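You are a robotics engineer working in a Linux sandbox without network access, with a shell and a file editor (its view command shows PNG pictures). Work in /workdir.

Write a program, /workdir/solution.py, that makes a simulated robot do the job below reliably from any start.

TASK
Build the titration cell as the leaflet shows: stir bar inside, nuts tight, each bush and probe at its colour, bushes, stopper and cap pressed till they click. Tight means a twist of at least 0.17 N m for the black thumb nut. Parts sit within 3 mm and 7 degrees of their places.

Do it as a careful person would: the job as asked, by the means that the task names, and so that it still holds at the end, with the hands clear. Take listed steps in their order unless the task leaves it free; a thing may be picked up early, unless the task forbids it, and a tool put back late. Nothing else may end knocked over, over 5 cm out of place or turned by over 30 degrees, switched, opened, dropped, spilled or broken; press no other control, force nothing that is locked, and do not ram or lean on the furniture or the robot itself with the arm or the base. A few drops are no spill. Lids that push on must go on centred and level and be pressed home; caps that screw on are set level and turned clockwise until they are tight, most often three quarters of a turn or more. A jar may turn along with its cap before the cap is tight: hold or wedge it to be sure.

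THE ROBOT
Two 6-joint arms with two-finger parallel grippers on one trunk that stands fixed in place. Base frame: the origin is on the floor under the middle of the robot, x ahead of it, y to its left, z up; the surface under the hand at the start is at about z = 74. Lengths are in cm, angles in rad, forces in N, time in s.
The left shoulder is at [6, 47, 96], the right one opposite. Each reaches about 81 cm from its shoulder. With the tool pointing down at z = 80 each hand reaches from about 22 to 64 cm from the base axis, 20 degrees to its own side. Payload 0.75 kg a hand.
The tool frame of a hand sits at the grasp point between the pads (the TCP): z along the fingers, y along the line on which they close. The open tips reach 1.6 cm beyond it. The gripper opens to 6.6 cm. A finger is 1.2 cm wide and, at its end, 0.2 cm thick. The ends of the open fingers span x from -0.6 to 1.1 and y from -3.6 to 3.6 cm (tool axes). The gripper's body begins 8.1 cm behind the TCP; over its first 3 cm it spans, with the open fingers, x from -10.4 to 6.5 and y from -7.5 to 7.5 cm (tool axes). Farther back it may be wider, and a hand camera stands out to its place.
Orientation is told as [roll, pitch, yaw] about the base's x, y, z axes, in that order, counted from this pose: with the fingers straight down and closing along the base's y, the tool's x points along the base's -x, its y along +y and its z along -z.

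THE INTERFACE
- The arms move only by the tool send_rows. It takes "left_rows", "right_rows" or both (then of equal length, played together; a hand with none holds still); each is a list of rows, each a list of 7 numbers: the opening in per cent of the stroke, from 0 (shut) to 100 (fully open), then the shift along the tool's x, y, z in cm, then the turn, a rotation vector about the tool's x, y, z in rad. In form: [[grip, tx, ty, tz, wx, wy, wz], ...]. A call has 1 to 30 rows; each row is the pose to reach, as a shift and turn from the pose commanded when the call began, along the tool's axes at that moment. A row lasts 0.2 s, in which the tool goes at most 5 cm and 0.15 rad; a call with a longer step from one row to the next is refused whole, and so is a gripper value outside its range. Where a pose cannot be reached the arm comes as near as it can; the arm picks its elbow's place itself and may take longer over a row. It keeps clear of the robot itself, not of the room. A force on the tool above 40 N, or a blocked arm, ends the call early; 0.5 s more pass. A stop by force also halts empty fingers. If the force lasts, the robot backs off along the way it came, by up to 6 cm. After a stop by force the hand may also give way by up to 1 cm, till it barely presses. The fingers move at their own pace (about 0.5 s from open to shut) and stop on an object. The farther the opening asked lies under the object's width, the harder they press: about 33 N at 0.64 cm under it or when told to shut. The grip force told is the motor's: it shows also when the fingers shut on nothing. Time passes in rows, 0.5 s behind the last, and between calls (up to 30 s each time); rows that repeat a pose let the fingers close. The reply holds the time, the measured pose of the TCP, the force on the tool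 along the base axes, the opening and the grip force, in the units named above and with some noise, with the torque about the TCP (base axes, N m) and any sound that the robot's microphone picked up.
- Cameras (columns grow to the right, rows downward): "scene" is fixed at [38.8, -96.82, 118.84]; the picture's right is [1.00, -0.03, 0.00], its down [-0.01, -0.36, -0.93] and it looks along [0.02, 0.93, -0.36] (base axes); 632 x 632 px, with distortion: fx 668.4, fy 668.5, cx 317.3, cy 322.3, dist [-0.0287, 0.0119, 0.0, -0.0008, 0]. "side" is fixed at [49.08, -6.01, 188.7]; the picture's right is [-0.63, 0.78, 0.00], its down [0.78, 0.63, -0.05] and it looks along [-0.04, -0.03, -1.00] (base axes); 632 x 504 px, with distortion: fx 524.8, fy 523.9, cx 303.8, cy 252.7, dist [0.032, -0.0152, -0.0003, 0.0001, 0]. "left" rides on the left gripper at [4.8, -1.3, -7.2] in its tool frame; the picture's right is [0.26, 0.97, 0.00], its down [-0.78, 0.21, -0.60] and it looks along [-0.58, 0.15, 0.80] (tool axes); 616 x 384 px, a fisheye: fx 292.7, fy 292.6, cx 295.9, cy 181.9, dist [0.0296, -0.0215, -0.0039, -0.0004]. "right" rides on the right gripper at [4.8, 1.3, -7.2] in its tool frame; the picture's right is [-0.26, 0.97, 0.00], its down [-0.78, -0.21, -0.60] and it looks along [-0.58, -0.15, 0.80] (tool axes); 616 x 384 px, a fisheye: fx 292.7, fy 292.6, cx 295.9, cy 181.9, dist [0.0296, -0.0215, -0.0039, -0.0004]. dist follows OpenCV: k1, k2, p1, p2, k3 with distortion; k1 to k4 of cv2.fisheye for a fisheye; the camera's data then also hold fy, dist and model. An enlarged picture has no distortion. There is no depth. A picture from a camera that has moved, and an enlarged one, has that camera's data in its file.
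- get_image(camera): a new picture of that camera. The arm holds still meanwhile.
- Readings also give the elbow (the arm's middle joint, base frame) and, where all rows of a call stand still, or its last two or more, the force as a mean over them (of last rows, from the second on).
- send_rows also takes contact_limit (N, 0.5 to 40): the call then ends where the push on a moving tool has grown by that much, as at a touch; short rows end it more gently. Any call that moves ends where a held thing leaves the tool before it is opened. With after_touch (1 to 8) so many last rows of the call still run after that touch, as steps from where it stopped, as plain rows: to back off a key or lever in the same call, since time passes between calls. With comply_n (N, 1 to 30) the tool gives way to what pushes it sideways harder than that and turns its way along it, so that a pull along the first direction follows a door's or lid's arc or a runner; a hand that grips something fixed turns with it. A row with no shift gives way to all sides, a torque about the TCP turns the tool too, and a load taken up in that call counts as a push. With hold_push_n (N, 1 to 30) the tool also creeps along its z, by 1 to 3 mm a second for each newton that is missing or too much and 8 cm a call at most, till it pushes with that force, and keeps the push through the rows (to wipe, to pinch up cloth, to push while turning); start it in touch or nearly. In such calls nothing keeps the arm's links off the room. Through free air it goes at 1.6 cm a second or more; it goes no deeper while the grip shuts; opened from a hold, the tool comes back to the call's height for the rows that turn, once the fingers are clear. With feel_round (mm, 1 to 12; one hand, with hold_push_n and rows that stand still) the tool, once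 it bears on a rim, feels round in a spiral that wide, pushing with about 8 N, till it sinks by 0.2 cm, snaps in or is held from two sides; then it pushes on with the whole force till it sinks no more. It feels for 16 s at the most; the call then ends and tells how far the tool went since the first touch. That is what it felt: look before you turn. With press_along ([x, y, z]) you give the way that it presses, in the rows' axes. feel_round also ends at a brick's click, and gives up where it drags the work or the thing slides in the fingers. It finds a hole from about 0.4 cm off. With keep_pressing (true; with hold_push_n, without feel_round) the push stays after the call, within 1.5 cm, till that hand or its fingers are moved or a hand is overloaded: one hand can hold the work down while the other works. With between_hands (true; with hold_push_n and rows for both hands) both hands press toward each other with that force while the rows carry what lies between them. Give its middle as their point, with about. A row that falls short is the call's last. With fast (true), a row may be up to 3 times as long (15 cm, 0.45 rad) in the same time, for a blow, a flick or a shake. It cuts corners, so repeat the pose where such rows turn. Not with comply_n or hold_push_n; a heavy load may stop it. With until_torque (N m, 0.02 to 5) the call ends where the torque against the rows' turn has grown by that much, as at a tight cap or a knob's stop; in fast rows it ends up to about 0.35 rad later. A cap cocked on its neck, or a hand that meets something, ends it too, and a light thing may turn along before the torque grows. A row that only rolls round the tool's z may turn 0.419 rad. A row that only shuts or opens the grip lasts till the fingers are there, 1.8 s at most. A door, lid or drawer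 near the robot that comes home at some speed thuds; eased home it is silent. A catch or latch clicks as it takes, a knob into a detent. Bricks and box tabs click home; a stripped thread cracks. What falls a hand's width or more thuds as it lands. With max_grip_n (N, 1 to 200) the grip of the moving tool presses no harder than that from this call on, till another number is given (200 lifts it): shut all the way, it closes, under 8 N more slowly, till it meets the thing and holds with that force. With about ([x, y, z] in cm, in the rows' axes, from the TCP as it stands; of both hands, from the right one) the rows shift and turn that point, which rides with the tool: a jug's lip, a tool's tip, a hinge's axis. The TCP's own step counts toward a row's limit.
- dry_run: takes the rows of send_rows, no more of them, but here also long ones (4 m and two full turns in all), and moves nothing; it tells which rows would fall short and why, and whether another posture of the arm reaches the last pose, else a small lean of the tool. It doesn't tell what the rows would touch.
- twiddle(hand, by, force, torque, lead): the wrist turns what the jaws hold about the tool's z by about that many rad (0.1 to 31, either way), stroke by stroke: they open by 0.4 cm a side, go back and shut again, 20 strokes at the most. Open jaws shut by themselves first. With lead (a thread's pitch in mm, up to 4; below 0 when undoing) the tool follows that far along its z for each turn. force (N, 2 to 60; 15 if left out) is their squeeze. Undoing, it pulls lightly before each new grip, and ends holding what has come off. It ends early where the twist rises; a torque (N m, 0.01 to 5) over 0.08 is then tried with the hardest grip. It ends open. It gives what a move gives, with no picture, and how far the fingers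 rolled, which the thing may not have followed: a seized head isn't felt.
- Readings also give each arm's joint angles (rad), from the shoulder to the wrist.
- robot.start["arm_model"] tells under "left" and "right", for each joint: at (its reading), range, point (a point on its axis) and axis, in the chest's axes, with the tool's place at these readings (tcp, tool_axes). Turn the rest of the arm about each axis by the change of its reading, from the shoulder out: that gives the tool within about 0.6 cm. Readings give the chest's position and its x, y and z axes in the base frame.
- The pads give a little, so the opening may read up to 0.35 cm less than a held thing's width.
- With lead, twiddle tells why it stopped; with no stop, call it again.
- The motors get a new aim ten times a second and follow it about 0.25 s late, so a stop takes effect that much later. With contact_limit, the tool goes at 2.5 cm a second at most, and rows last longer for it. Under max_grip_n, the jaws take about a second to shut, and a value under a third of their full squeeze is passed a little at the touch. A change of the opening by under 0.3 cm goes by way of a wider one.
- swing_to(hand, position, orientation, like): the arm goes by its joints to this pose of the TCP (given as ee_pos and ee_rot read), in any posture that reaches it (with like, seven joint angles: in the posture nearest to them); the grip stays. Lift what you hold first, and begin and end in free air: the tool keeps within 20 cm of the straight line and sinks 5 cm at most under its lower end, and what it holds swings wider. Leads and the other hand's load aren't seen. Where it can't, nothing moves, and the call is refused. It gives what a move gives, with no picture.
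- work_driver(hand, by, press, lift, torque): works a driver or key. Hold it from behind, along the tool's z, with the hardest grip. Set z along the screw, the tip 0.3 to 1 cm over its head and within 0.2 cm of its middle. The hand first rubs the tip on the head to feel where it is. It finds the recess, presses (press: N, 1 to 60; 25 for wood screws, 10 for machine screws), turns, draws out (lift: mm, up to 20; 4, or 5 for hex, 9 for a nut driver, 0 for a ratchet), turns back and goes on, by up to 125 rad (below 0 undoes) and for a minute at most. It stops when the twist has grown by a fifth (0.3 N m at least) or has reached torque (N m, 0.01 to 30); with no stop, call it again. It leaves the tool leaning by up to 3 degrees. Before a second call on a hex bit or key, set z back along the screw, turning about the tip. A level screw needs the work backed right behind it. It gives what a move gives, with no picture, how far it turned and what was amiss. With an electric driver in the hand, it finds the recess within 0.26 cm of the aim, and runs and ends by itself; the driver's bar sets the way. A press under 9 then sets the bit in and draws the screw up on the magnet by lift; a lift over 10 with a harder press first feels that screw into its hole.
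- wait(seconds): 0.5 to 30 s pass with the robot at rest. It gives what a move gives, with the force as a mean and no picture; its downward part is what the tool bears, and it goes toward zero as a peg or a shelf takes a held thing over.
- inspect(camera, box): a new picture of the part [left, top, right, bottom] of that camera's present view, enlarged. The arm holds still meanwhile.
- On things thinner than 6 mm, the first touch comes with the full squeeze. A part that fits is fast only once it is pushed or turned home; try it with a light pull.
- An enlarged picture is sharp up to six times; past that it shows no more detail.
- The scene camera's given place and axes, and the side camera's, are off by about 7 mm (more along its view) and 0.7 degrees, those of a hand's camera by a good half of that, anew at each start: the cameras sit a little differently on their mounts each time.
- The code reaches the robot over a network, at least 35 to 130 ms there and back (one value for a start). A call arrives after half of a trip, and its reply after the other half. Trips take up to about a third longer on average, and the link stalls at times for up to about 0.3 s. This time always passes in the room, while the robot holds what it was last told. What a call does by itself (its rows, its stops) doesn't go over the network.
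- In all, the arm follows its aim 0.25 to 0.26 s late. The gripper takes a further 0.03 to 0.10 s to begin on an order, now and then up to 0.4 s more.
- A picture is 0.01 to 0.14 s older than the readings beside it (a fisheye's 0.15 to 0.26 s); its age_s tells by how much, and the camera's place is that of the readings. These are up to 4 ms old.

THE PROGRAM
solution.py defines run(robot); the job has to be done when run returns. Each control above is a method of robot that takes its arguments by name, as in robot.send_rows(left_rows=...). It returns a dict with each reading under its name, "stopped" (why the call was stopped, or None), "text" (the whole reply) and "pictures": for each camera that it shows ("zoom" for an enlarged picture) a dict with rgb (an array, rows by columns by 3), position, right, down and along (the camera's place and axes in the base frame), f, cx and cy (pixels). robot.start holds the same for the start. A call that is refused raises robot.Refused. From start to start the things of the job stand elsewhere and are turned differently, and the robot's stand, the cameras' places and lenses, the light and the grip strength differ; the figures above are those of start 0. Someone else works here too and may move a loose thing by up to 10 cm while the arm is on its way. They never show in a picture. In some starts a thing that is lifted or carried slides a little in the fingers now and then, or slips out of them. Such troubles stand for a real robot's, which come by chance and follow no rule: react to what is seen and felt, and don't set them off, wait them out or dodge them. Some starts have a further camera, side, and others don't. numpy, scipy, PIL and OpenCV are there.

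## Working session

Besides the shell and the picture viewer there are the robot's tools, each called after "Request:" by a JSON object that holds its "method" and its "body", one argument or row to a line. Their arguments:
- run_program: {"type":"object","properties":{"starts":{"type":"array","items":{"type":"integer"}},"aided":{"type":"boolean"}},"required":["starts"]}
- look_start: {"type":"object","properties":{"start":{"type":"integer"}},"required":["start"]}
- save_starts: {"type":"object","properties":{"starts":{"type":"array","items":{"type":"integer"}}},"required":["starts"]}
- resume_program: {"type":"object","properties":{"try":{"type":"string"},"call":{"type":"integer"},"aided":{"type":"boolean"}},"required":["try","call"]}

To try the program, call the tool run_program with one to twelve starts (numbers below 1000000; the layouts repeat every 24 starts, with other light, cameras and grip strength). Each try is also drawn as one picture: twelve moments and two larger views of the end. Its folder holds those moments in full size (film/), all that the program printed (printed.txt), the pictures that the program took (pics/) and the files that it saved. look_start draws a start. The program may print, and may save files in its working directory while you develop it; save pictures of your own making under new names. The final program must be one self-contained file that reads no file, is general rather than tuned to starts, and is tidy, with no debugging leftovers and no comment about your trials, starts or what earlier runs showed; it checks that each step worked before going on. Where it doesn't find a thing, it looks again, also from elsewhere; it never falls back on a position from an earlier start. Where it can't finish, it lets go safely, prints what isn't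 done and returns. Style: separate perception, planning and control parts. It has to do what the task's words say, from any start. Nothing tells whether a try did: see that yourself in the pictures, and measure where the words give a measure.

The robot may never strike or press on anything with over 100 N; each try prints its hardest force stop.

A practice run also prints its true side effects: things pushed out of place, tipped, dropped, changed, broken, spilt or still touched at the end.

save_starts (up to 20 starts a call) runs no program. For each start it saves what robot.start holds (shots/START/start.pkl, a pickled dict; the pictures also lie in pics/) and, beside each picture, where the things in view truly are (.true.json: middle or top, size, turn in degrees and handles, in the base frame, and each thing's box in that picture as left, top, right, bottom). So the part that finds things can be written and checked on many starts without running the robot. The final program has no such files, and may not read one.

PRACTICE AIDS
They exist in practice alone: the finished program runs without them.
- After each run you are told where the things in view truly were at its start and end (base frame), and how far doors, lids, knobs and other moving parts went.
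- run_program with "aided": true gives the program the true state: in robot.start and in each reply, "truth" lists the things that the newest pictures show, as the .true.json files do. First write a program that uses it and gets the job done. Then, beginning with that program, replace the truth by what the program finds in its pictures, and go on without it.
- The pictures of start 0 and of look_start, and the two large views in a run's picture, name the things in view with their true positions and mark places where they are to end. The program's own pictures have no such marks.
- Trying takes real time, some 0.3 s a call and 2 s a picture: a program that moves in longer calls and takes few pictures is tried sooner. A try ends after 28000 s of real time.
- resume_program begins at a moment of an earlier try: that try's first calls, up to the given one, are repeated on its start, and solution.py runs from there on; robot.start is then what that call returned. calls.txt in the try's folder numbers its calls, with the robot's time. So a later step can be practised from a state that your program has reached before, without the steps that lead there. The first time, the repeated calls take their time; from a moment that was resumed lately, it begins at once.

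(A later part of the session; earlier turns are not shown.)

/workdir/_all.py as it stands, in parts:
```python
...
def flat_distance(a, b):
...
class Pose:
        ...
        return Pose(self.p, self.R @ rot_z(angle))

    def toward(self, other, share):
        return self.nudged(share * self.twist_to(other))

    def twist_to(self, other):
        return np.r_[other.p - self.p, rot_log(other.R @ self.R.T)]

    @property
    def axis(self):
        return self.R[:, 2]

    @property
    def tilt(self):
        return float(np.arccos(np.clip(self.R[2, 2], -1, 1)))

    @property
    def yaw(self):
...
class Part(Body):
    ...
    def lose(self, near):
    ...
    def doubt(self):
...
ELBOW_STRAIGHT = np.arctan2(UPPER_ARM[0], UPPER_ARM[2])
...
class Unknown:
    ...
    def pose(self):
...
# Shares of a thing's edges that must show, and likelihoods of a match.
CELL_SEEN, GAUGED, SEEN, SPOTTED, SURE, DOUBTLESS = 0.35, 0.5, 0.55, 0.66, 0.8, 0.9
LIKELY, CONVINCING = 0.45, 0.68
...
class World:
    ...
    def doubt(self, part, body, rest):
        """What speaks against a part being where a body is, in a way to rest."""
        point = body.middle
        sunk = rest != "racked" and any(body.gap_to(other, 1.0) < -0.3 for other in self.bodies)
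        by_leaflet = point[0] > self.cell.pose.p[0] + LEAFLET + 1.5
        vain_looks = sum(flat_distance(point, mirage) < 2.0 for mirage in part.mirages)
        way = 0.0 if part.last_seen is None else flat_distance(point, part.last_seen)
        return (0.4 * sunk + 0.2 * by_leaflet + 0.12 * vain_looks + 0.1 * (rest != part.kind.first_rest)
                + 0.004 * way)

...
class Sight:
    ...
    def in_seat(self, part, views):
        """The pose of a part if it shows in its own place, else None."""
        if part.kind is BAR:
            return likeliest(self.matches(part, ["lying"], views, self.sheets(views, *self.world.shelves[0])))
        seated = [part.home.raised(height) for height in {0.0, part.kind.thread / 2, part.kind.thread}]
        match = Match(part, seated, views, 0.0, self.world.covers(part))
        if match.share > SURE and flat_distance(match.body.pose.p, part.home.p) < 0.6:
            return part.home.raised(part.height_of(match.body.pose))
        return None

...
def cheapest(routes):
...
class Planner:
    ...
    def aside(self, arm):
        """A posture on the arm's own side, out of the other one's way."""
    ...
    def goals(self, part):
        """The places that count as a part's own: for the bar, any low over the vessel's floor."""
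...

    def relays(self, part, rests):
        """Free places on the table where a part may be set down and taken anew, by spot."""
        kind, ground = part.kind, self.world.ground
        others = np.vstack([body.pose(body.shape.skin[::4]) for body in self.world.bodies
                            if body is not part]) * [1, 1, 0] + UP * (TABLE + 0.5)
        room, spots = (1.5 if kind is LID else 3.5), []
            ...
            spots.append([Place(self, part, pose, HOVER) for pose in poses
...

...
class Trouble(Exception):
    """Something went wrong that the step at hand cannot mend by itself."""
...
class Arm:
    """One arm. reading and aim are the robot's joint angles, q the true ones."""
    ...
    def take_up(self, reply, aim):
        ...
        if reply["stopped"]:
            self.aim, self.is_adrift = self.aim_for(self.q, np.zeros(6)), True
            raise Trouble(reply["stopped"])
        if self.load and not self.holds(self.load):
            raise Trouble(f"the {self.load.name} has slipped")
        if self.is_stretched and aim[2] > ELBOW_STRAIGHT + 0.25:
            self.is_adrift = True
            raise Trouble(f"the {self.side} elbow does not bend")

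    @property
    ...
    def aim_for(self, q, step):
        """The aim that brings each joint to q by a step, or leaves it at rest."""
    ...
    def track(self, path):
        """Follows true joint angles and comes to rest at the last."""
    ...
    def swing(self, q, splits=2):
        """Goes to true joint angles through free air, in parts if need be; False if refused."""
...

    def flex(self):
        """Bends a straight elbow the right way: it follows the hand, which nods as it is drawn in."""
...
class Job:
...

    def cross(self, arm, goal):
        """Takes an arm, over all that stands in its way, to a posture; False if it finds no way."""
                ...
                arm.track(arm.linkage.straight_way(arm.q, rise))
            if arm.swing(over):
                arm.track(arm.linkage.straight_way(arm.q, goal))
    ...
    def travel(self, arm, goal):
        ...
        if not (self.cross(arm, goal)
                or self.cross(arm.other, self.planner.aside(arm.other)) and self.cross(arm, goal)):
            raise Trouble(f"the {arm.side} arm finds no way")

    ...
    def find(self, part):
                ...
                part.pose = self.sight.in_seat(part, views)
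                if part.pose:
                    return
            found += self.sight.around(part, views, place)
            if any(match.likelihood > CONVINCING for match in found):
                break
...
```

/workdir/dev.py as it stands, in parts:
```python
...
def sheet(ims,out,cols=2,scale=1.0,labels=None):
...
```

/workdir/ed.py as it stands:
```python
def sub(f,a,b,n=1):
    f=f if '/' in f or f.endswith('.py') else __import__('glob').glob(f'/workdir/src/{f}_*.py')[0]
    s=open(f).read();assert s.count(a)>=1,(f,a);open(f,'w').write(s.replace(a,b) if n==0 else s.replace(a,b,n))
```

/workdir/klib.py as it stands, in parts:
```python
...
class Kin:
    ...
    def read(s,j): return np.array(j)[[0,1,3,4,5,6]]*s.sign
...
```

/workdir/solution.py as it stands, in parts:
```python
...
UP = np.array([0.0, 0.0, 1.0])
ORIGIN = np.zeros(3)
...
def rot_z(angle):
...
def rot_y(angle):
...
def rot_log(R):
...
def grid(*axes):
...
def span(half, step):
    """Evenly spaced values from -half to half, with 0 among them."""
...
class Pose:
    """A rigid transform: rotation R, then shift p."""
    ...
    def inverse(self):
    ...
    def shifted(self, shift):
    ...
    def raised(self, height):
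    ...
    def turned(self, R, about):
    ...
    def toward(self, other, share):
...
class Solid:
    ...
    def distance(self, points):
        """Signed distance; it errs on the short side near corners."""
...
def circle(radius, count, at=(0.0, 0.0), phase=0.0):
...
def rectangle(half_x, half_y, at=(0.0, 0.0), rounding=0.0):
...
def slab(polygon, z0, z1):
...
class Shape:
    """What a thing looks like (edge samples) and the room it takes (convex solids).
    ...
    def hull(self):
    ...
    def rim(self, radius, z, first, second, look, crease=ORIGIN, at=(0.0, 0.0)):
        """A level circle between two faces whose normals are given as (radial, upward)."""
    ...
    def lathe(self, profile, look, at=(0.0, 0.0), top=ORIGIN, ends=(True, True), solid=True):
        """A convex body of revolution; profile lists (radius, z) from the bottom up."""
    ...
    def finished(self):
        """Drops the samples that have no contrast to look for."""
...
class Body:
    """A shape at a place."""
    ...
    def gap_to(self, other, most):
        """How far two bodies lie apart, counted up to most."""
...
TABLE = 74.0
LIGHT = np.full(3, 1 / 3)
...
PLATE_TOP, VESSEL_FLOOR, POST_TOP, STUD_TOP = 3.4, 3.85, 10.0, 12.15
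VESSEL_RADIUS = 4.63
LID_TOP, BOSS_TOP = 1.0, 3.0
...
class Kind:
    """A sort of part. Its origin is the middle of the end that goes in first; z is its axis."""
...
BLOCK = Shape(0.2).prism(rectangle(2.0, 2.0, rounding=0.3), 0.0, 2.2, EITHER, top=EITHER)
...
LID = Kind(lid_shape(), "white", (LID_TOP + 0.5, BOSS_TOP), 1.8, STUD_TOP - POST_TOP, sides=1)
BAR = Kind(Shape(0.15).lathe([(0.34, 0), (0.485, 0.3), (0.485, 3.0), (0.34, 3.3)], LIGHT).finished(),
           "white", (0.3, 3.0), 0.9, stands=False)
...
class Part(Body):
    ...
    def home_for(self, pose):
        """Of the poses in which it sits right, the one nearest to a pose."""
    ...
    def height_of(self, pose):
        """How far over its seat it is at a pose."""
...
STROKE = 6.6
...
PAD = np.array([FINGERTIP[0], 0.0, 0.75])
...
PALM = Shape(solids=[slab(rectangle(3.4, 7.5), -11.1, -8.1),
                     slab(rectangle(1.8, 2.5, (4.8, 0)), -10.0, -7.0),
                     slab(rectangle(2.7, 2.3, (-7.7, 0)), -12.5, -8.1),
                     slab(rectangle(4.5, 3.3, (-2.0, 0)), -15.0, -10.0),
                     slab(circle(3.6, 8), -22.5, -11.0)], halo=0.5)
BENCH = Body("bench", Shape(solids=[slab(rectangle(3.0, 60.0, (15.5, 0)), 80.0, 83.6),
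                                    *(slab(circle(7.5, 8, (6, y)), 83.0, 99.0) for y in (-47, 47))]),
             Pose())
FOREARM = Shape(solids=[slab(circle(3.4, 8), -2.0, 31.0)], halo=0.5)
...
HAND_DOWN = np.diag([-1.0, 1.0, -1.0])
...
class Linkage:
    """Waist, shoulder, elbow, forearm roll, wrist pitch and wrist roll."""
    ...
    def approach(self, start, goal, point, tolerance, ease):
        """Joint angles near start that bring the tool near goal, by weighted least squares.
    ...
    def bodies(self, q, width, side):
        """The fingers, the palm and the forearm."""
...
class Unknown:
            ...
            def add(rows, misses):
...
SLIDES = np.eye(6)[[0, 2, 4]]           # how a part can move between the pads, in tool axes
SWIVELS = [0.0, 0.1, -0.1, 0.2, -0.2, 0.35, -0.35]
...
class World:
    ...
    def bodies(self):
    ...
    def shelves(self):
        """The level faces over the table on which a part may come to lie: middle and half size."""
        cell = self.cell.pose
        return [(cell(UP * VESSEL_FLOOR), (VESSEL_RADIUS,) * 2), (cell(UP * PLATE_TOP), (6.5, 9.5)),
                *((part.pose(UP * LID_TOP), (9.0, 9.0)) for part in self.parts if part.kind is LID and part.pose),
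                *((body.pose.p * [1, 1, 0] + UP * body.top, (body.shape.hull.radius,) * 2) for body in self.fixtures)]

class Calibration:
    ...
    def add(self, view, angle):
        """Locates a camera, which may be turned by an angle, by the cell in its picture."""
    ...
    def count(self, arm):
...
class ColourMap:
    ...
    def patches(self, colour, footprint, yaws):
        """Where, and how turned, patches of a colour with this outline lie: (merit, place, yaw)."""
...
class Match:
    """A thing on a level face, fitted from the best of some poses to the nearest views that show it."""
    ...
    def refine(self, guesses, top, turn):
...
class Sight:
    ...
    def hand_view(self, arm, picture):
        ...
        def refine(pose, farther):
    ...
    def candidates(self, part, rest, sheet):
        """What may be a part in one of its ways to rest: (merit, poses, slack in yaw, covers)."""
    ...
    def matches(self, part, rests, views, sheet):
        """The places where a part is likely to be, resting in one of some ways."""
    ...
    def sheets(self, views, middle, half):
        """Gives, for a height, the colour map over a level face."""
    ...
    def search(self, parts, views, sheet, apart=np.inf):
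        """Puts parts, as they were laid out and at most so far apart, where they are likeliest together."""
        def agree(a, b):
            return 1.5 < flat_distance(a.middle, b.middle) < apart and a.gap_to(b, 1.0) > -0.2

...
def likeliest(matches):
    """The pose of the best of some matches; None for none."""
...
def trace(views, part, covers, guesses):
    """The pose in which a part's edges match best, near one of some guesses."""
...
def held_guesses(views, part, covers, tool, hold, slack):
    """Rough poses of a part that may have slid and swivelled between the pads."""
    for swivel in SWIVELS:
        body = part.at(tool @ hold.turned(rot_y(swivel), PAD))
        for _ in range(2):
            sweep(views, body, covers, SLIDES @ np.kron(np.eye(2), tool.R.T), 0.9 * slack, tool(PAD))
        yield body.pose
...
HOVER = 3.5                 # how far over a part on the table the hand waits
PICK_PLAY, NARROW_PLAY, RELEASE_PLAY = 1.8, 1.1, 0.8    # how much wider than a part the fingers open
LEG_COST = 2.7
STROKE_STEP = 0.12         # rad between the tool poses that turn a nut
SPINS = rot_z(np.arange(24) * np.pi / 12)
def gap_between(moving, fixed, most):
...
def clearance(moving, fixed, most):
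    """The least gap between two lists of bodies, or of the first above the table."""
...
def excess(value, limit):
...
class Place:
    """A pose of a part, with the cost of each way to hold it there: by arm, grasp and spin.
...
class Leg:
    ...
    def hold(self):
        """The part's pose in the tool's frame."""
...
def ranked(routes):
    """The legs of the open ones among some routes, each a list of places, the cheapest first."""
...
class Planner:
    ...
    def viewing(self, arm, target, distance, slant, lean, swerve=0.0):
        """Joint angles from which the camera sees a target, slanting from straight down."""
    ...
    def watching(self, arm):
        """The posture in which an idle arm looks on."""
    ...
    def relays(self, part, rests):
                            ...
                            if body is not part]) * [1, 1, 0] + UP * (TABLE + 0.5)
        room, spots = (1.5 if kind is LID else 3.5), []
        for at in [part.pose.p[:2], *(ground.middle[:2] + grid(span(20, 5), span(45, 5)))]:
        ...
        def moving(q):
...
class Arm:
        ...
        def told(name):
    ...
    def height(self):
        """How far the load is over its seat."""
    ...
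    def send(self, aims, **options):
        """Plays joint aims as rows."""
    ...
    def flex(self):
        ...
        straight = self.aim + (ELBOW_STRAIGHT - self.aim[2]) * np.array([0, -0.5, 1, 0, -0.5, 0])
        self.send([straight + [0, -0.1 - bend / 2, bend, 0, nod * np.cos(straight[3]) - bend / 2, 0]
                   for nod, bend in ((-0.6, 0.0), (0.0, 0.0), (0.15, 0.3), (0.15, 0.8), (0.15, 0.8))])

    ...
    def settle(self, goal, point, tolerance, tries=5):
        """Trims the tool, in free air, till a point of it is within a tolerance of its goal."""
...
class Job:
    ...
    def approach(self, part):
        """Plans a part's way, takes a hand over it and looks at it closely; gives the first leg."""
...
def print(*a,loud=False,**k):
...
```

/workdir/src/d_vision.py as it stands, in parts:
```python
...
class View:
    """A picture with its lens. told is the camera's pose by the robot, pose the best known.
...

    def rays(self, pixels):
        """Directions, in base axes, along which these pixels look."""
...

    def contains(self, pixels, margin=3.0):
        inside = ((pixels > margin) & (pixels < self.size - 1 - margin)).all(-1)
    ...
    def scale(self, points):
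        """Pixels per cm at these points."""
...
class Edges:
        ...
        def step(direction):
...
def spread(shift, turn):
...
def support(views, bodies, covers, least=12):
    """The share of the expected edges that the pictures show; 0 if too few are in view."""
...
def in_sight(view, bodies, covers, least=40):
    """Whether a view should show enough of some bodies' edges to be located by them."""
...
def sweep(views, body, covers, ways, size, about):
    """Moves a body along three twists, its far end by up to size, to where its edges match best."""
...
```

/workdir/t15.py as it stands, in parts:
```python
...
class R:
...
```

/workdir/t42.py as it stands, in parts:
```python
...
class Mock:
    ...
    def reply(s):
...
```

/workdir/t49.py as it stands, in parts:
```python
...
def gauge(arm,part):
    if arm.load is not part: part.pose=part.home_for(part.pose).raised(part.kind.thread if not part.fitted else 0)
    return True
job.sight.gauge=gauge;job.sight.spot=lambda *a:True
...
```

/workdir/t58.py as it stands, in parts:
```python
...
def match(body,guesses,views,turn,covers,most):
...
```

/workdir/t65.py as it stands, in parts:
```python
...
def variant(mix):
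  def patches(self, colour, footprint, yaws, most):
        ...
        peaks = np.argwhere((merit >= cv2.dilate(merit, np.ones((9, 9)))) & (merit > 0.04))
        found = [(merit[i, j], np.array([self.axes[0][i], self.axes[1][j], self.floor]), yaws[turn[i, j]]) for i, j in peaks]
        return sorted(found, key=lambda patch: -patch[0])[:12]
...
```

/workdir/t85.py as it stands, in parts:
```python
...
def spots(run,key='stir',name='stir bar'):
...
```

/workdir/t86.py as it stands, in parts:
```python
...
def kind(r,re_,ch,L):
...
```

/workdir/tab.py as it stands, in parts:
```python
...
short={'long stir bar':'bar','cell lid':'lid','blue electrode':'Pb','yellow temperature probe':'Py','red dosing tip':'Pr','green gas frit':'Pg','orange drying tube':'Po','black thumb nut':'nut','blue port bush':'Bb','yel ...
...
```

```bash
cd /workdir && export OMP_NUM_THREADS=1 && python3 - <<'E'
from ed import sub
sub('g','''        if self.is_stretched and aim[2] > ELBOW_STRAIGHT + 0.25:
            self.is_adrift = True
            raise Trouble(f"the {self.side} elbow does not bend")
''','''        if self.is_stretched and aim[2] > ELBOW_STRAIGHT + 0.25:
            self.is_adrift = True
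            raise Trouble(f"the {self.side} elbow does not bend")
''')
sub('g','''    def flex(self):''','''    def steer(self, q):
        """Goes to true joint angles in rows, where the robot finds no swing; False if it falls short."""
        self.track(np.linspace(self.q, q, int(np.abs(q - self.q).max() / 0.15) + 2)[1:])
        if self.swing(q, 0):
            return True
        self.lose_aim()
        return False

    def lose_aim(self):
        self.aim, self.is_adrift = self.aim_for(self.q, np.zeros(6)), True

    def flex(self):''')
sub('g','''            self.aim, self.is_adrift = self.aim_for(self.q, np.zeros(6)), True
            raise Trouble(reply["stopped"])''','''            self.lose_aim()
            raise Trouble(reply["stopped"])''')
sub('h','''    def cross(self, arm, goal):''','''    def cross(self, arm, goal, move=Arm.swing):''')
sub('h','''            if arm.swing(over):''','''            if move(arm, over):''')
sub('h','''                or self.cross(arm.other, self.planner.aside(arm.other)) and self.cross(arm, goal)):''','''                or self.cross(arm.other, self.planner.aside(arm.other)) and self.cross(arm, goal)
                or self.cross(arm, goal, Arm.steer)):''')
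sub('h','''                if part.pose:
                    return
''','''                if part.pose:
                    part.leg = self.planner.in_place(part) or part.leg
                    return
''')
sub('f','''    def relays(self, part, rests):''','''    def in_place(self, part):
        """The leg by which a part that has come to be in its seat is taken there and pressed."""
        return next(iter(cheapest([[goal] * 2 for goal in self.goals(part)[:1]])), None)

    def relays(self, part, rests):''')
sub('e','''        if match.share > SURE and flat_distance(match.body.pose.p, part.home.p) < 0.6:''','''        if (match.share - 0.05 * part.vain_looks(match.body.middle) > SEATED
                and flat_distance(match.body.pose.p, part.home.p) < 0.6):''')
sub('e','''CELL_SEEN, GAUGED, SEEN, SPOTTED, SURE, DOUBTLESS = 0.35, 0.5, 0.55, 0.66, 0.8, 0.9''','''CELL_SEEN, GAUGED, SEEN, SPOTTED, SEATED, DOUBTLESS = 0.35, 0.5, 0.55, 0.66, 0.72, 0.9''')
sub('e','''        vain_looks = sum(flat_distance(point, mirage) < 2.0 for mirage in part.mirages)
''','')
sub('e','''        return (0.4 * sunk + 0.2 * by_leaflet + 0.12 * vain_looks + 0.1 * (rest != part.kind.first_rest)
                + 0.004 * way)''','''        return (0.4 * sunk + 0.2 * by_leaflet + 0.12 * part.vain_looks(point)
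                + 0.1 * (rest != part.kind.first_rest) + 0.004 * way)''')
sub('b','''    @property
    def home(self):''','''    def vain_looks(self, point):
        return sum(flat_distance(point, mirage) < 2.0 for mirage in self.mirages)

    @property
    def home(self):''')
sub('h','''            if arm.load is not part:
                part.lose(part.middle)''','''            if arm.load is not part:
                part.doubt()''')
E
grep -n "SURE" src/*.py; cat t49.py | head -60; python3 t49.py runs/027_start10/state_0059.bin 2>&1 | tail -5
```

```text
from t42 import *
import _all
job=load(sys.argv[1]);m=Mock(job);job.robot=m;job.link.robot=m
for a in job.arms: a.__dict__.setdefault('is_adrift',False);a.offsets=a.offsets*0
for p in job.world.parts: p.__dict__.setdefault('misses',2)
def gauge(arm,part):
    if arm.load is not part: part.pose=part.home_for(part.pose).raised(part.kind.thread if not part.fitted else 0)
    return True
job.sight.gauge=gauge;job.sight.spot=lambda *a:True
job.find=lambda part:setattr(part,'pose',part.home@BAR.rests['lying'])
_all.snap=lambda *a:print(a[1],m.n)
inst=job.install
def install(p): m.part=p;inst(p)
job.install=install
job.assemble();job.withdraw();print(job.undone,m.n)
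  at [0. 0. 0. 0. 0.] True -1
  at [0. 0. 0. 0. 0.] True -1
  at [0. 0. 0. 0. 0.] True -1
cap 1545
{'blue bush': 'was not heard to click', 'orange bush': 'was not heard to click', 'green bush': 'was not heard to click', 'red bush': 'was not heard to click', 'yellow bush': 'was not heard to click', 'stopper': 'was not heard to click', 'cap': 'was not heard to click'} 1548
```

```bash
cd /workdir && export OMP_NUM_THREADS=1 && python3 - <<'E'
from ed import sub
sub('e','0.05 * part.vain_looks(match','0.03 * part.vain_looks(match')
E
cat > head.txt <<'E'
"""Builds the titration cell with two arms.

Geometry, the things and the arms' kinematics come first; then perception, planning and control,
and last the job, which puts them together.
"""

E
cat > mkfinal.py <<'E'
import glob,re,ast,collections
src=open('/workdir/head.txt').read()+'\n\n'.join(open(f).read() for f in sorted(glob.glob('/workdir/src/*.py')))
src=''.join(l for l in src.splitlines(True) if not re.match(r'\s*debug\(.*\)\s*$',l))
assert 'debug' not in src
tree=ast.parse(src);compile(src,'solution.py','exec')
open('/workdir/solution.py','w').write(src)
words=collections.Counter(re.findall(r'[A-Za-z_]\w*',src))
names=set()
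for n in ast.walk(tree):
    if isinstance(n,(ast.FunctionDef,ast.ClassDef)): names.add(n.name)
    if isinstance(n,ast.Name) and isinstance(n.ctx,ast.Store): names.add(n.id)
    if isinstance(n,ast.Attribute) and isinstance(n.ctx,ast.Store): names.add(n.attr)
    if isinstance(n,ast.alias): names.add((n.asname or n.name).split('.')[0])
print('once:',[n for n in names if words[n]<2 and not n.startswith('__') and n!='_'])
loads={n.attr for n in ast.walk(tree) if isinstance(n,ast.Attribute) and isinstance(n.ctx,ast.Load)}|{n.id for n in ast.walk(tree) if isinstance(n,ast.Name) and isinstance(n.ctx,ast.Load)}
print('never read:',[n for n in names if n not in loads and not n.startswith('__')])
for f in ast.walk(tree):
    if isinstance(f,ast.FunctionDef):
        used={n.id for n in ast.walk(f) if isinstance(n,ast.Name) and isinstance(n.ctx,ast.Load)}
        idle=[n.id for n in ast.walk(f) if isinstance(n,ast.Name) and isinstance(n.ctx,ast.Store) and n.id not in used and n.id!='_']+[a.arg for a in f.args.args if a.arg not in used and a.arg!='self']
        if idle: print('idle in',f.name,idle)
L=src.split('\n');print(len(L),'lines;',{w:sum(len(l)>w for l in L) for w in (100,105,110)})
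E
python3 mkfinal.py; awk 'length>110' solution.py
```

```text
once: ['on_level']
never read: ['_', 'on_level']
idle in settle ['trim', 'trim']
2552 lines; {100: 61, 105: 20, 110: 6}
CAP = Kind(stack((rod(1.1, 0, 1.3, 0.09), HUE["orange"])).rim(0.8, 0, (-0.01, -1), (0.01, -1), ORIGIN, EITHER),
                *((part.pose(UP * LID_TOP), (9.0, 9.0)) for part in self.parts if part.kind is LID and part.pose),
                *((body.pose.p * [1, 1, 0] + UP * body.top, (body.shape.hull.radius,) * 2) for body in self.fixtures)]
        blocks = [Match(Body("block", BLOCK), [Pose(at, rot_z(yaw))], views, 0.12, world.bodies) for _, at, yaw
        if slack > 1.0 and in_sight(own, landmarks, covers) and support(views[1:], landmarks, covers) < GAUGED:
            pose = Pose(part.home.p, heading) @ Pose([ahead, 0, 0], rot_y(np.pi / 2 + slope)) @ Pose(-BAR.mark)
```

```bash
cd /workdir && export OMP_NUM_THREADS=1 && grep -n "\.rays(\|on_level" src/*.py *.py | grep -v "^_all\|^solution" | cut -c1-120 | head -20; awk 'length>100 {print FILENAME": "FNR": "$0}' src/*.py | grep -v debug | cut -c5-200
```

```text
src/d_vision.py:92:    def on_level(self, pixels, z):
src/d_vision.py:93:        rays = self.rays(pixels)
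t17.py:4:    px=grid(range(0,616,2),range(0,384,2));pts=v.pose.p+v.rays(px)*25
b_things.py: 124:     shape = Shape(0.15).lathe(tipped(shaft_radius, shaft), EITHER, ends=(True, False), solid=not core)
b_things.py: 151: BAR = Kind(Shape(0.15).lathe([(0.34, 0), (0.485, 0.3), (0.485, 3.0), (0.34, 3.3)], LIGHT).finished(),
b_things.py: 157: CAP = Kind(stack((rod(1.1, 0, 1.3, 0.09), HUE["orange"])).rim(0.8, 0, (-0.01, -1), (0.01, -1), ORIGIN, EITHER),
b_things.py: 219:         return self.is_started and rise.max() < self.kind.thread + (0.35 if self.kind is LID else 0.18)
b_things.py: 250:                                     *(slab(circle(7.5, 8, (6, y)), 83.0, 99.0) for y in (-47, 47))]),
c_linkage.py: 91:         shares = np.linspace(0, 1, int(np.linalg.norm(end.p - start.p) / 2.0 + np.abs(b - a).max() / 0.2) + 2)
c_linkage.py: 92:         return [self.approach(a + share * (b - a), start.toward(end, share), ORIGIN, spread(0.02, 0.05), 0.1)
c_linkage.py: 99:                 Body(f"{side} palm", PALM, tool), Body(f"{side} forearm", FOREARM, self.frames(q)[2])]
d_vision.py: 197:         beyond = self.pixels[self.is_outline] + across * (1.0 + 0.08 * self.view.scale(self.body.middle))
d_vision.py: 337:         turns = grid(span(size, size / 8), span(size, size / 8), span(size, size / 4)) @ view.pose.R.T
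e_perception.py: 56:                 *((part.pose(UP * LID_TOP), (9.0, 9.0)) for part in self.parts if part.kind is LID and part.pose),
e_perception.py: 57:                 *((body.pose.p * [1, 1, 0] + UP * body.top, (body.shape.hull.radius,) * 2) for body in self.fixtures)]
e_perception.py: 106:             step = np.linalg.lstsq(*(np.concatenate(column) for column in zip(*blocks)), rcond=None)[0]
e_perception.py: 153:     """A level sheet at a height over a face: at each point, the share of the views that see a colour."""
e_perception.py: 167:         self.shares = {colour: (vote / (seen + 15.0)).reshape(size) for colour, vote in votes.items()}
e_perception.py: 182:         found = [(merit[i, j], np.array([self.axes[0][i], self.axes[1][j], self.floor]), yaws[turn[i, j]])
e_perception.py: 188:     """A thing on a level face, fitted from the best of some poses to the nearest views that show it."""
e_perception.py: 204:             twist, score = best_move(self.views[:4], [self.thing.at(guess)], self.covers, twists, top, 0.2)
e_perception.py: 213:         """Works out how likely a part is here: clear edges speak for it, colour beyond them against."""
e_perception.py: 241:         return self.hand_view(arm, self.link("inspect", camera=arm.side, box=box)["pictures"]["zoom"])
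e_perception.py: 272:         share, pose = max((refine(pose, farther) for _, pose in guesses[:5] for farther in (-5, 0, 5)),
e_perception.py: 302:             for merit, guesses, slack, covers in itertools.islice(self.candidates(part, rest, sheet), 5):
e_perception.py: 318:             return likeliest(self.matches(part, ["lying"], views, self.sheets(views, *self.world.shelves[0])))
e_perception.py: 319:         seated = [part.home.raised(height) for height in {0.0, part.kind.thread / 2, part.kind.thread}]
e_perception.py: 336:         """Puts parts, as they were laid out and at most so far apart, where they are likeliest together."""
e_perception.py: 340:         options = [[None, *self.matches(part, [part.kind.first_rest], views, sheet)] for part in parts]
e_perception.py: 344:                           if all(agree(a.body, b.body) for a, b in itertools.combinations(choice, 2))):
e_perception.py: 357:         blocks = [Match(Body("block", BLOCK), [Pose(at, rot_z(yaw))], views, 0.12, world.bodies) for _, at, yaw
e_perception.py: 358:                   in sheet(2.2).patches("white", rectangle(2.0, 2.0), np.arange(6) * np.pi / 12)[:4]]
e_perception.py: 394:                 shifts = grid(span(size, size / 9), span(size, size / 9), span(0.4, 0.4)) @ view.pose.R.T
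e_perception.py: 395:                 twist, _ = best_move([view], landmarks, covers, np.c_[shifts, 0 * shifts], ORIGIN, size / 9)
e_perception.py: 423:         if slack > 1.0 and in_sight(own, landmarks, covers) and support(views[1:], landmarks, covers) < GAUGED:
e_perception.py: 427:             body.pose = trace(views, part, covers, held_guesses(views, part, covers, tool, arm.hold, slack))
e_perception.py: 437:                   *(support([v], landmarks, covers) for v in views if in_sight(v, landmarks, covers))]
e_perception.py: 481:             sweep(views, body, covers, SLIDES @ np.kron(np.eye(2), tool.R.T), 0.9 * slack, tool(PAD))
f_planning.py: 8: PICK_PLAY, NARROW_PLAY, RELEASE_PLAY = 1.8, 1.1, 0.8    # how much wider than a part the fingers open
f_planning.py: 93:             near, far = clearance([fingers], fixed, 0.5), clearance(rest, [*fixed, part.at(self.pose)], 2.5)
f_planning.py: 98:         risk = 4.0 * (0.5 - near) if self.is_last else 10.0 * (0.5 - near) + 60.0 * excess(0.3, near)
f_planning.py: 187:         return self.viewing(arm, np.array([36.0, 0.8 * arm.linkage.shoulder[1], TABLE]), 38.0, 0.35, 0.1)
f_planning.py: 225:         bodies = other.linkage.bodies(self.watching(other), STROKE, other.side) if idle else other.bodies()
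f_planning.py: 234:         cost = (1.5 * (np.arccos(np.minimum(-R[:, 2, 2], 1.0)) - 0.5) ** 2 + 0.3 * excess(3.0, height.min(1))
f_planning.py: 243:         for arm, ahead, slope, fall in itertools.product(self.arms, (0.8, 1.5, 2.2), (0.0, 0.35, 0.7),
f_planning.py: 246:             pose = Pose(part.home.p, heading) @ Pose([ahead, 0, 0], rot_y(np.pi / 2 + slope)) @ Pose(-BAR.mark)
f_planning.py: 263:             near = others[np.linalg.norm(others[:, :2] - at, axis=1) < kind.shape.hull.radius * 2 + room]
f_planning.py: 264:             poses = [Pose([*at, TABLE], rot_z(yaw + part.pose.yaw)) @ kind.rests[rest] for rest in rests
f_planning.py: 265:                      for yaw in np.arange(12 if kind.sides == 1 or rest == "lying" else 1) * np.pi / 6]
f_planning.py: 268:                           and kind.shape.hull.distance(pose.inverse()(near)).min(initial=room) >= room])
f_planning.py: 283:         goals = [legs[0].end for legs in itertools.islice(ranked([[goal] * 2 for goal in goals]), 12)]
f_planning.py: 286:         legs = cheapest(routes + [[start, relay, goal] for spot in spots for relay in spot for goal in goals])
f_planning.py: 331:             return all(gap_between(moving(q), other, 1.0) > gap for q in arm.linkage.straight_way(a, b))
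g_control.py: 54:         self.linkage = Linkage(np.add(start["chest position"], start["arm_model"][side]["point"][1]))
g_control.py: 60:         self.is_adrift = False      # after a stop, the aim is known only roughly till the next swing
g_control.py: 61:         self.told_mount = self.linkage.tool(self.reading).inverse() @ View(start["pictures"][side]).told
g_control.py: 68:         tool = Pose(told("ee_pos"), Rotation.from_euler("xyz", told("ee_rot")).as_matrix() @ HAND_DOWN)
g_control.py: 144:             table = [[float(value) for value in (grip, *step.p, *rot_log(step.R))] for step in steps]
g_control.py: 163:             return splits > 0 and all(self.swing(stop, splits - 1) for stop in ((self.q + q) / 2, q))
g_control.py: 169:         """Goes to true joint angles in rows, where the robot finds no swing; False if it falls short."""
g_control.py: 180:         """Bends a straight elbow the right way: it follows the hand, which nods as it is drawn in."""
g_control.py: 184:                    for nod, bend in ((-0.6, 0.0), (0.0, 0.0), (0.15, 0.3), (0.15, 0.8), (0.15, 0.8))])
h_job.py: 313:         arm.settle(poise, tip, spread((0.06, 0.06, 0.25), (0.02, 0.02, 0.008 if kind is LID else 0.1)), 6)
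h_job.py: 346:         part.pose = part.home_for(part.pose).raised(np.clip(part.height_of(part.pose), 0.0, kind.entry - 0.2))
```

```bash
cd /workdir && export OMP_NUM_THREADS=1 && python3 - <<'E'
import re
s=open('src/d_vision.py').read()
a=s.index('    def rays(self, pixels):');b=s.index('    def contains(self, pixels')
old=s[a:b];open('src/d_vision.py','w').write(s[:a]+s[b:])
open('dev.py','a').write('class _V:\n'+old+'View.rays=_V.rays;View.on_level=_V.on_level\n')
E
cp -r src /tmp/src_pre && cat > wrapl.py <<'E'
"""brk(file, before, after): breaks a line between two strings, aligning with the open bracket"""
import glob
def brk(f,before,after,indent=None):
    p=glob.glob(f'/workdir/src/{f}_*.py')[0];s=open(p).read();key=before+' '+after
    assert s.count(key)==1,(f,key,s.count(key))
    i=s.index(key)+len(before)
    if indent is None:
        depth=0;k=i-1
        while True:
            if s[k] in ')]}': depth+=1
            if s[k] in '([{':
                if depth==0: break
                depth-=1
            k-=1
        indent=k-s.rfind('\n',0,k)
    open(p,'w').write(s[:i]+'\n'+' '*indent+s[i+1:])
E
python3 - <<'E'
from wrapl import brk
from ed import sub
brk('b','EITHER, ends=(True, False),','solid=not core')
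sub('b','''BAR = Kind(Shape(0.15).lathe([(0.34, 0), (0.485, 0.3), (0.485, 3.0), (0.34, 3.3)], LIGHT).finished(),
           "white",''','''BAR = Kind(Shape(0.15).lathe([(0.34, 0), (0.485, 0.3), (0.485, 3), (0.34, 3.3)], LIGHT).finished(),
           "white",''')
sub('b','''HUE["orange"])).rim(0.8, 0,''','''HUE["orange"]))\n           .rim(0.8, 0,''')
sub('b','''        return self.is_started and rise.max() < self.kind.thread + (0.35 if self.kind is LID else 0.18)''','''        leeway = 0.35 if self.kind is LID else 0.18
        return self.is_started and rise.max() < self.kind.thread + leeway''')
sub('b','''BENCH = Body("bench", Shape(solids=[slab(rectangle(3.0, 60.0, (15.5, 0)), 80.0, 83.6),
                                    *(slab(circle(7.5, 8, (6, y)), 83.0, 99.0) for y in (-47, 47))]),
             Pose())''','''ARM_BASES = [slab(circle(7.5, 8, (6, y)), 83.0, 99.0) for y in (-47, 47)]
BENCH = Body("bench", Shape(solids=[slab(rectangle(3.0, 60.0, (15.5, 0)), 80.0, 83.6), *ARM_BASES]),
             Pose())''')
sub('c','''        shares = np.linspace(0, 1, int(np.linalg.norm(end.p - start.p) / 2.0 + np.abs(b - a).max() / 0.2) + 2)
        return [self.approach(a + share * (b - a), start.toward(end, share), ORIGIN, spread(0.02, 0.05), 0.1)
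                for share in shares[1:]]''','''        count = int(np.linalg.norm(end.p - start.p) / 2.0 + np.abs(b - a).max() / 0.2) + 1
        return [self.approach(a + share * (b - a), start.toward(end, share), ORIGIN,
                              spread(0.02, 0.05), 0.1)
                for share in np.arange(1, count + 1) / count]''')
brk('c','Body(f"{side} palm", PALM, tool),','Body(')
sub('d','''        beyond = self.pixels[self.is_outline] + across * (1.0 + 0.08 * self.view.scale(self.body.middle))''','''        margin = 1.0 + 0.08 * self.view.scale(self.body.middle)
        beyond = self.pixels[self.is_outline] + across * margin''')
sub('d','''        turns = grid(span(size, size / 8), span(size, size / 8), span(size, size / 4)) @ view.pose.R.T''','''        turns = grid(*[span(size, size / 8)] * 2, span(size, size / 4)) @ view.pose.R.T''')
sub('e','''        return [(cell(UP * VESSEL_FLOOR), (VESSEL_RADIUS,) * 2), (cell(UP * PLATE_TOP), (6.5, 9.5)),
                *((part.pose(UP * LID_TOP), (9.0, 9.0)) for part in self.parts if part.kind is LID and part.pose),
                *((body.pose.p * [1, 1, 0] + UP * body.top, (body.shape.hull.radius,) * 2) for body in self.fixtures)]''','''        lids = [part.pose for part in self.parts if part.kind is LID and part.pose]
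        return [(cell(UP * VESSEL_FLOOR), (VESSEL_RADIUS,) * 2), (cell(UP * PLATE_TOP), (6.5, 9.5)),
                *((lid(UP * LID_TOP), (9.0, 9.0)) for lid in lids),
                *((body.pose.p * [1, 1, 0] + UP * body.top, (body.shape.hull.radius,) * 2)
                  for body in self.fixtures)]''')
sub('e','''            step = np.linalg.lstsq(*(np.concatenate(column) for column in zip(*blocks)), rcond=None)[0]''','''            step = np.linalg.lstsq(*map(np.concatenate, zip(*blocks)), rcond=None)[0]''')
sub('e','A level sheet at a height over a face: at each point, the share of the views that see a colour.','A level sheet over a face: at each point, the share of the views that see a colour.')
brk('e','(vote / (seen + 15.0)).reshape(size)','for colour')
brk('e','found = [(merit[i, j], np.array([self.axes[0][i], self.axes[1][j], self.floor]),','yaws[turn')
sub('e','''yaws[turn[i, j]])
                 for i, j in peaks]''','''yaws[turn[i, j]]) for i, j in peaks]''')
sub('e','A thing on a level face, fitted from the best of some poses to the nearest views that show it.','A thing on a level face, fitted from the best of some poses to the nearest views of it.')
brk('e','[self.thing.at(guess)], self.covers,','twists, top')
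sub('e','Works out how likely a part is here: clear edges speak for it, colour beyond them against.','Works out the likelihood: clear edges speak for the part, colour beyond them against.')
sub('e','''        return self.hand_view(arm, self.link("inspect", camera=arm.side, box=box)["pictures"]["zoom"])''','''        reply = self.link("inspect", camera=arm.side, box=box)
        return self.hand_view(arm, reply["pictures"]["zoom"])''')
sub('e','''max((refine(pose, farther) for _, pose in guesses[:5] for farther in (-5, 0, 5)),
                          key=''','''max((refine(pose, farther) for _, pose in guesses[:5]
                           for farther in (-5, 0, 5)), key=''')
sub('e','''            for merit, guesses, slack, covers in itertools.islice(self.candidates(part, rest, sheet), 5):''','''            candidates = self.candidates(part, rest, sheet)
            for merit, guesses, slack, covers in itertools.islice(candidates, 5):''')
sub('e','''            return likeliest(self.matches(part, ["lying"], views, self.sheets(views, *self.world.shelves[0])))
        seated = [part.home.raised(height) for height in {0.0, part.kind.thread / 2, part.kind.thread}]''','''            sheet = self.sheets(views, *self.world.shelves[0])
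            return likeliest(self.matches(part, ["lying"], views, sheet))
        seated = [part.home.raised(height) for height in set(np.linspace(0, part.kind.thread, 3))]''')
sub('e','Puts parts, as they were laid out and at most so far apart, where they are likeliest together.','Puts parts, as laid out and at most so far apart, where they are likeliest together.')
brk('e','[part.kind.first_rest], views, sheet)]','for part in parts]')
sub('e','''                          if all(agree(a.body, b.body) for a, b in itertools.combinations(choice, 2))):''','''                          if all(agree(*pair) for pair in itertools.combinations(choice, 2))):''')
sub('e','''        def agree(a, b):
            return 1.5 < flat_distance(a.middle, b.middle) < apart and a.gap_to(b, 1.0) > -0.2''','''        def agree(first, second):
            a, b = first.body, second.body
            return 1.5 < flat_distance(a.middle, b.middle) < apart and a.gap_to(b, 1.0) > -0.2''')
sub('e','''        blocks = [Match(Body("block", BLOCK), [Pose(at, rot_z(yaw))], views, 0.12, world.bodies) for _, at, yaw
                  in sheet(2.2).patches("white", rectangle(2.0, 2.0), np.arange(6) * np.pi / 12)[:4]]''','''        squares = sheet(2.2).patches("white", rectangle(2.0, 2.0), np.arange(6) * np.pi / 12)
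        blocks = [Match(Body("block", BLOCK), [Pose(at, rot_z(yaw))], views, 0.12, world.bodies)
                  for _, at, yaw in squares[:4]]''')
sub('e','grid(span(size, size / 9), span(size, size / 9), span(0.4, 0.4))','grid(*[span(size, size / 9)] * 2, span(0.4, 0.4))')
brk('e','np.c_[shifts, 0 * shifts], ORIGIN,','size / 9)')
sub('e','''        if slack > 1.0 and in_sight(own, landmarks, covers) and support(views[1:], landmarks, covers) < GAUGED:''','''        if (slack > 1.0 and in_sight(own, landmarks, covers)
                and support(views[1:], landmarks, covers) < GAUGED):''')
sub('e','''            body.pose = trace(views, part, covers, held_guesses(views, part, covers, tool, arm.hold, slack))''','''            guesses = held_guesses(views, part, covers, tool, arm.hold, slack)
            body.pose = trace(views, part, covers, guesses)''')
brk('e','*(support([v], landmarks, covers) for v in views','if in_sight(v')
sub('e','''    for swivel in SWIVELS:
        body = part.at(tool @ hold.turned(rot_y(swivel), PAD))
        for _ in range(2):
            sweep(views, body, covers, SLIDES @ np.kron(np.eye(2), tool.R.T), 0.9 * slack, tool(PAD))''','''    slides = SLIDES @ np.kron(np.eye(2), tool.R.T)
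    for swivel in SWIVELS:
        body = part.at(tool @ hold.turned(rot_y(swivel), PAD))
        for _ in range(2):
            sweep(views, body, covers, slides, 0.9 * slack, tool(PAD))''')
sub('f','''PICK_PLAY, NARROW_PLAY, RELEASE_PLAY = 1.8, 1.1, 0.8    # how much wider than a part the fingers open''','''PICK_PLAY, NARROW_PLAY, RELEASE_PLAY = 1.8, 1.1, 0.8    # how far the fingers open beyond a part''')
sub('f','STROKE_STEP = 0.12         #','STROKE_STEP = 0.12          #')
sub('f','''            near, far = clearance([fingers], fixed, 0.5), clearance(rest, [*fixed, part.at(self.pose)], 2.5)''','''            near = clearance([fingers], fixed, 0.5)
            far = clearance(rest, [*fixed, part.at(self.pose)], 2.5)''')
sub('f','''        risk = 4.0 * (0.5 - near) if self.is_last else 10.0 * (0.5 - near) + 60.0 * excess(0.3, near)
''','''        risk = 4.0 * (0.5 - near)
        if not self.is_last:
            risk += 6.0 * (0.5 - near) + 60.0 * excess(0.3, near)
''')
sub('f','''        return self.viewing(arm, np.array([36.0, 0.8 * arm.linkage.shoulder[1], TABLE]), 38.0, 0.35, 0.1)''','''        target = np.array([36.0, 0.8 * arm.linkage.shoulder[1], TABLE])
        return self.viewing(arm, target, 38.0, 0.35, 0.1)''')
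sub('f','''        bodies = other.linkage.bodies(self.watching(other), STROKE, other.side) if idle else other.bodies()''','''        bodies = (other.linkage.bodies(self.watching(other), STROKE, other.side) if idle
                  else other.bodies())''')
sub('f','''- 0.5) ** 2 + 0.3 * excess(3.0, height.min(1))
                + excess(behind''','''- 0.5) ** 2
                + 0.3 * excess(3.0, height.min(1)) + excess(behind''')
sub('f','''        for arm, ahead, slope, fall in itertools.product(self.arms, (0.8, 1.5, 2.2), (0.0, 0.35, 0.7),
                                                         np.arange(0.3, 4.5, 0.6)):''','''        ways = grid((0.8, 1.5, 2.2), (0.0, 0.35, 0.7), np.arange(0.3, 4.5, 0.6))
        for arm, (ahead, slope, fall) in itertools.product(self.arms, ways):''')
sub('f','''            pose = Pose(part.home.p, heading) @ Pose([ahead, 0, 0], rot_y(np.pi / 2 + slope)) @ Pose(-BAR.mark)''','''            pose = (Pose(part.home.p, heading) @ Pose([ahead, 0, 0], rot_y(np.pi / 2 + slope))
                    @ Pose(-BAR.mark))''')
sub('f','''        room, spots = (1.5 if kind is LID else 3.5), []''','''        hull, room, spots = kind.shape.hull, (1.5 if kind is LID else 3.5), []
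        rested = [Pose(R=rot_z(part.pose.yaw + turn * np.pi / 6)) @ kind.rests[rest] for rest in rests
                  for turn in range(12 if kind.sides == 1 or rest == "lying" else 1)]''')
sub('f','''< kind.shape.hull.radius * 2 + room]
            poses = [Pose([*at, TABLE], rot_z(yaw + part.pose.yaw)) @ kind.rests[rest] for rest in rests
                     for yaw in np.arange(12 if kind.sides == 1 or rest == "lying" else 1) * np.pi / 6]
            spots.append([Place(self, part, pose, HOVER) for pose in poses
                          if ground.distance(pose(kind.shape.hull.corners)).max() < 1.0
                          and kind.shape.hull.distance(pose.inverse()(near))''','''< hull.radius * 2 + room]
            poses = [pose.shifted([*at, TABLE]) for pose in rested]
            spots.append([Place(self, part, pose, HOVER) for pose in poses
                          if ground.distance(pose(hull.corners)).max() < 1.0
                          and hull.distance(pose.inverse()(near))''')
sub('f','''        rested = [Pose(R=rot_z(part.pose.yaw + turn * np.pi / 6)) @ kind.rests[rest] for rest in rests
                  for turn''','''        rested = [Pose(R=rot_z(part.pose.yaw + turn * np.pi / 6)) @ kind.rests[rest]
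                  for rest in rests for turn''')
sub('f','''        goals = [legs[0].end for legs in itertools.islice(ranked([[goal] * 2 for goal in goals]), 12)]''','''        goals = [leg.end for leg, in itertools.islice(ranked([[goal] * 2 for goal in goals]), 12)]''')
brk('f','cheapest(routes + [[start, relay, goal]','for spot in spots for relay')
brk('f','gap_between(moving(q), other, 1.0) > gap','for q in')
sub('g','''        self.linkage = Linkage(np.add(start["chest position"], start["arm_model"][side]["point"][1]))''','''        shoulder = np.add(start["chest position"], start["arm_model"][side]["point"][1])
        self.linkage = Linkage(shoulder)''')
sub('g','# after a stop, the aim is known only roughly till the next swing','# after a stop the aim is uncertain till the next swing')
sub('g','''        self.told_mount = self.linkage.tool(self.reading).inverse() @ View(start["pictures"][side]).told
        self.mount = self.told_mount''','''        camera = View(start["pictures"][side]).told
        self.mount = self.told_mount = self.linkage.tool(self.reading).inverse() @ camera''')
sub('g','''        tool = Pose(told("ee_pos"), Rotation.from_euler("xyz", told("ee_rot")).as_matrix() @ HAND_DOWN)''','''        turn = Rotation.from_euler("xyz", told("ee_rot")).as_matrix()
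        tool = Pose(told("ee_pos"), turn @ HAND_DOWN)''')
sub('g','''[[float(value) for value in (grip, *step.p, *rot_log(step.R))] for step in steps]''','''[np.r_[grip, step.p, rot_log(step.R)].tolist() for step in steps]''')
sub('g','''            return splits > 0 and all(self.swing(stop, splits - 1) for stop in ((self.q + q) / 2, q))''','''            stops = (self.q + q) / 2, q
            return splits > 0 and all(self.swing(stop, splits - 1) for stop in stops)''')
sub('g','Goes to true joint angles in rows, where the robot finds no swing; False if it falls short.','Goes to true joint angles by rows in place of a swing; False if it falls short.')
sub('g','Bends a straight elbow the right way: it follows the hand, which nods as it is drawn in.','Bends a straight elbow the right way: it follows the hand, which nods and draws in.')
sub('g','''        self.send([straight + [0, -0.1 - bend / 2, bend, 0, nod * np.cos(straight[3]) - bend / 2, 0]
                   for nod, bend in ((-0.6, 0.0), (0.0, 0.0), (0.15, 0.3), (0.15, 0.8), (0.15, 0.8))])''','''        stages = (-0.6, 0.0), (0.0, 0.0), (0.15, 0.3), (0.15, 0.8), (0.15, 0.8)
        self.send([straight + [0, -0.1 - bend / 2, bend, 0, nod * np.cos(straight[3]) - bend / 2, 0]
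                   for nod, bend in stages])''')
sub('h','''        arm.settle(poise, tip, spread((0.06, 0.06, 0.25), (0.02, 0.02, 0.008 if kind is LID else 0.1)), 6)''','''        spin = 0.008 if kind is LID else 0.1
        arm.settle(poise, tip, spread((0.06, 0.06, 0.25), (0.02, 0.02, spin)), 6)''')
sub('h','''        part.pose = part.home_for(part.pose).raised(np.clip(part.height_of(part.pose), 0.0, kind.entry - 0.2))''','''        height = np.clip(part.height_of(part.pose), 0.0, kind.entry - 0.2)
        part.pose = part.home_for(part.pose).raised(height)''')
E
python3 mkfinal.py; awk 'length>100' solution.py; python3 t49.py runs/027_start10/state_0059.bin 2>&1 | tail -2 | cut -c1-100;  timeout 300 python3 t70.py 0 '035_start4'; cat t15.py
```

```text
once: []
never read: ['_']
idle in settle ['trim', 'trim']
2571 lines; {100: 1, 105: 0, 110: 0}
                  for rest in rests for turn in range(12 if kind.sides == 1 or rest == "lying" else 1)]
cap 1545
{'blue bush': 'was not heard to click', 'orange bush': 'was not heard to click', 'green bush': 'was 
035_start43 9 ok 0.39 orange bush 1.04 [-15. -17.]
035_start45 9 ok 0.48 orange bush 1.05 [-15. -17.]
from dev import *
import tab,time
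C={**pickle.load(open('cells0.pkl','rb')),**pickle.load(open('cells1.pkl','rb'))};C[15]=np.array([48,10,74.])
NAME={'long stir bar':'stir bar','cell lid':'lid','blue electrode':'blue probe','yellow temperature probe':'yellow probe','red dosing tip':'red probe','green gas frit':'green probe','orange drying tube':'orange probe','orange drying tube cap':'cap','purple stopper':'stopper'}
class R:
    Refused=Exception
def true_job(i):
    R.start=pickle.load(open(f'shots/{i}/start.pkl','rb'));j=Job(R);w=j.world
    w.cell.pose=Pose([round((C[i][0]-3)/5)*5+3,round(C[i][1]/5)*5,74]);P={p.name:p for p in w.parts};nuts=['left thumb nut','right thumb nut']
    for t in tab.truth(i):
        n=nuts.pop(0) if 'nut' in t['name'] else NAME.get(t['name'],t['name'].replace('port ',''));p=P[n]
        pose=Pose(R=rot_z(np.radians(t['yaw'])+(np.pi/2 if n=='lid' else 0)))@list(p.kind.rests.values())[0]
        p.pose=pose.shifted((t['centre']-p.at(pose).middle)*[1,1,0]+UP*74)
    for p in w.parts:
        if p.pose is None: p.pose=Pose(w.cell.pose.p+[-18,-8*(1+w.parts.index(p)%3),0])@list(p.kind.rests.values())[0];print('unseen',p.name)
    w.fixtures=[rack_around([p.pose.p[:2] for p in w.parts if 'probe' in p.name]),Body('block',BLOCK,Pose(w.cell.pose.p+[-15,-17,0]))]
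    w.ground=slab(outline(np.vstack([b.pose(b.shape.hull.corners) for b in w.bodies])[:,:2]),0,148)
    for a in j.arms: a.reading=j.planner.watching(a)
    return j
def show(l): return f"{l.arm.side[0].upper()}{np.degrees(np.pi-l.pick.tilt):.0f}"+'n'*(l.start.plays[l.ways[0]]<1.5)
if __name__=='__main__':
  for i in eval(sys.argv[1]):
    j=true_job(i);out=[];t0=time.time()
    for step in j.world.steps:
        for p in sorted(step,key=lambda p:-flat_distance(p.home.p,j.arms[1].linkage.shoulder)):
            t=time.time();legs=j.planner.route(p);n=''.join(x[0] for x in p.name.split())
            out.append(n+':'+('NONE' if not legs else '+'.join(map(show,legs))+f'={sum(l.cost-LEG_COST for l in legs):.1f}')+(f'({time.time()-t:.0f}s)' if time.time()-t>2 else ''))
            p.pose=p.home if p.kind is not BAR else Pose(p.home.p)@BAR.rests['lying']
    print(i,j.world.cell.pose.p[:2],' '.join(out),round(time.time()-t0),flush=True)
```

```bash
cd /workdir && export OMP_NUM_THREADS=1 && python3 - <<'E'
from ed import sub
sub('f','''                  for rest in rests for turn in range(12 if''','''                  for rest in rests
                  for turn in range(12 if''')
E
python3 t15.py '[1,5,15,18,20,23]'; python3 mkfinal.py
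```

```text
1 [58. -5.] sb:L20+R35=3.7(5s) l:L54=2.2 ltn:L48=0.4 rtn:L20+R35=-0.6 ob:L54=1.4 bb:L20+R42=0.8 gb:R42=0.4 yb:R35=0.2 rb:R28=-0.0 s:R48=0.2 op:R48=0.3 bp:R48=0.6 gp:R42=-0.1 yp:R35=-0.1 rp:R35=-0.3 c:R48=0.5 6
5 [58.  0.] sb:L42=6.2 l:L48=3.0 ltn:L42=-0.2 rtn:R42=-0.0 ob:L42=0.9 bb:L54=4.0 gb:R48=0.5 yb:L54=3.2 rb:R35=0.2 s:L48=0.5 op:R54=1.5 bp:R54=1.5 gp:R48=0.5 yp:R48=0.5 rp:R42=0.2 c:R54=2.3 4
15 [48. 10.] sb:L10=1.6 l:L20=0.3 ltn:L0=0.4 rtn:L28=0.3 ob:L20=-0.2 bb:L35=0.1 gb:R48=1.1 yb:L42=-0.0 rb:R42=0.6 s:L28=-0.4 op:R62=1.6 bp:R54=1.7 gp:R54=1.9 yp:R42=0.4 rp:R42=0.2 c:R20+L28=-0.4 4
18 [ 43. -10.] sb:R28=2.8(5s) l:L42=0.3 ltn:L28=0.2 rtn:R20=-0.1 ob:R20=0.1 bb:L42=2.1 gb:R10=0.4 yb:L48=1.2 rb:R20=0.6 s:R10=0.0 op:R28=-0.3 bp:R28=-0.4 gp:R28=-0.2 yp:R20=-0.3 rp:R20=-0.3 c:R20=0.6 10
20 [53. -5.] sb:L20+R28=2.8 l:L48=0.8 ltn:L42=-0.2 rtn:L20+R28=-0.7 ob:R42=-0.2 bb:R35=0.2 gb:R42=0.2 yb:L28+R28=-0.2 rb:R20=-0.3 s:R42=0.1 op:R35=-0.1 bp:R35=0.0 gp:R28=-0.3 yp:R28=-0.3 rp:R28=-0.4 c:R42=-0.0 4
23 [43.  0.] sb:L10=4.4(4s) l:L20=1.0 ltn:L20=0.4 rtn:L42=-0.0 ob:R28=0.0 bb:L35=0.1 gb:R20=0.2 yb:R28=-0.2 rb:R20=-0.3 s:L35=-0.1 op:R28=-0.3 bp:R28=-0.3 gp:R28=-0.4 yp:R28=-0.4 rp:R28=-0.3 c:R35=1.0 7
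once: []
never read: ['_']
idle in settle ['trim', 'trim']
2572 lines; {100: 0, 105: 0, 110: 0}
```

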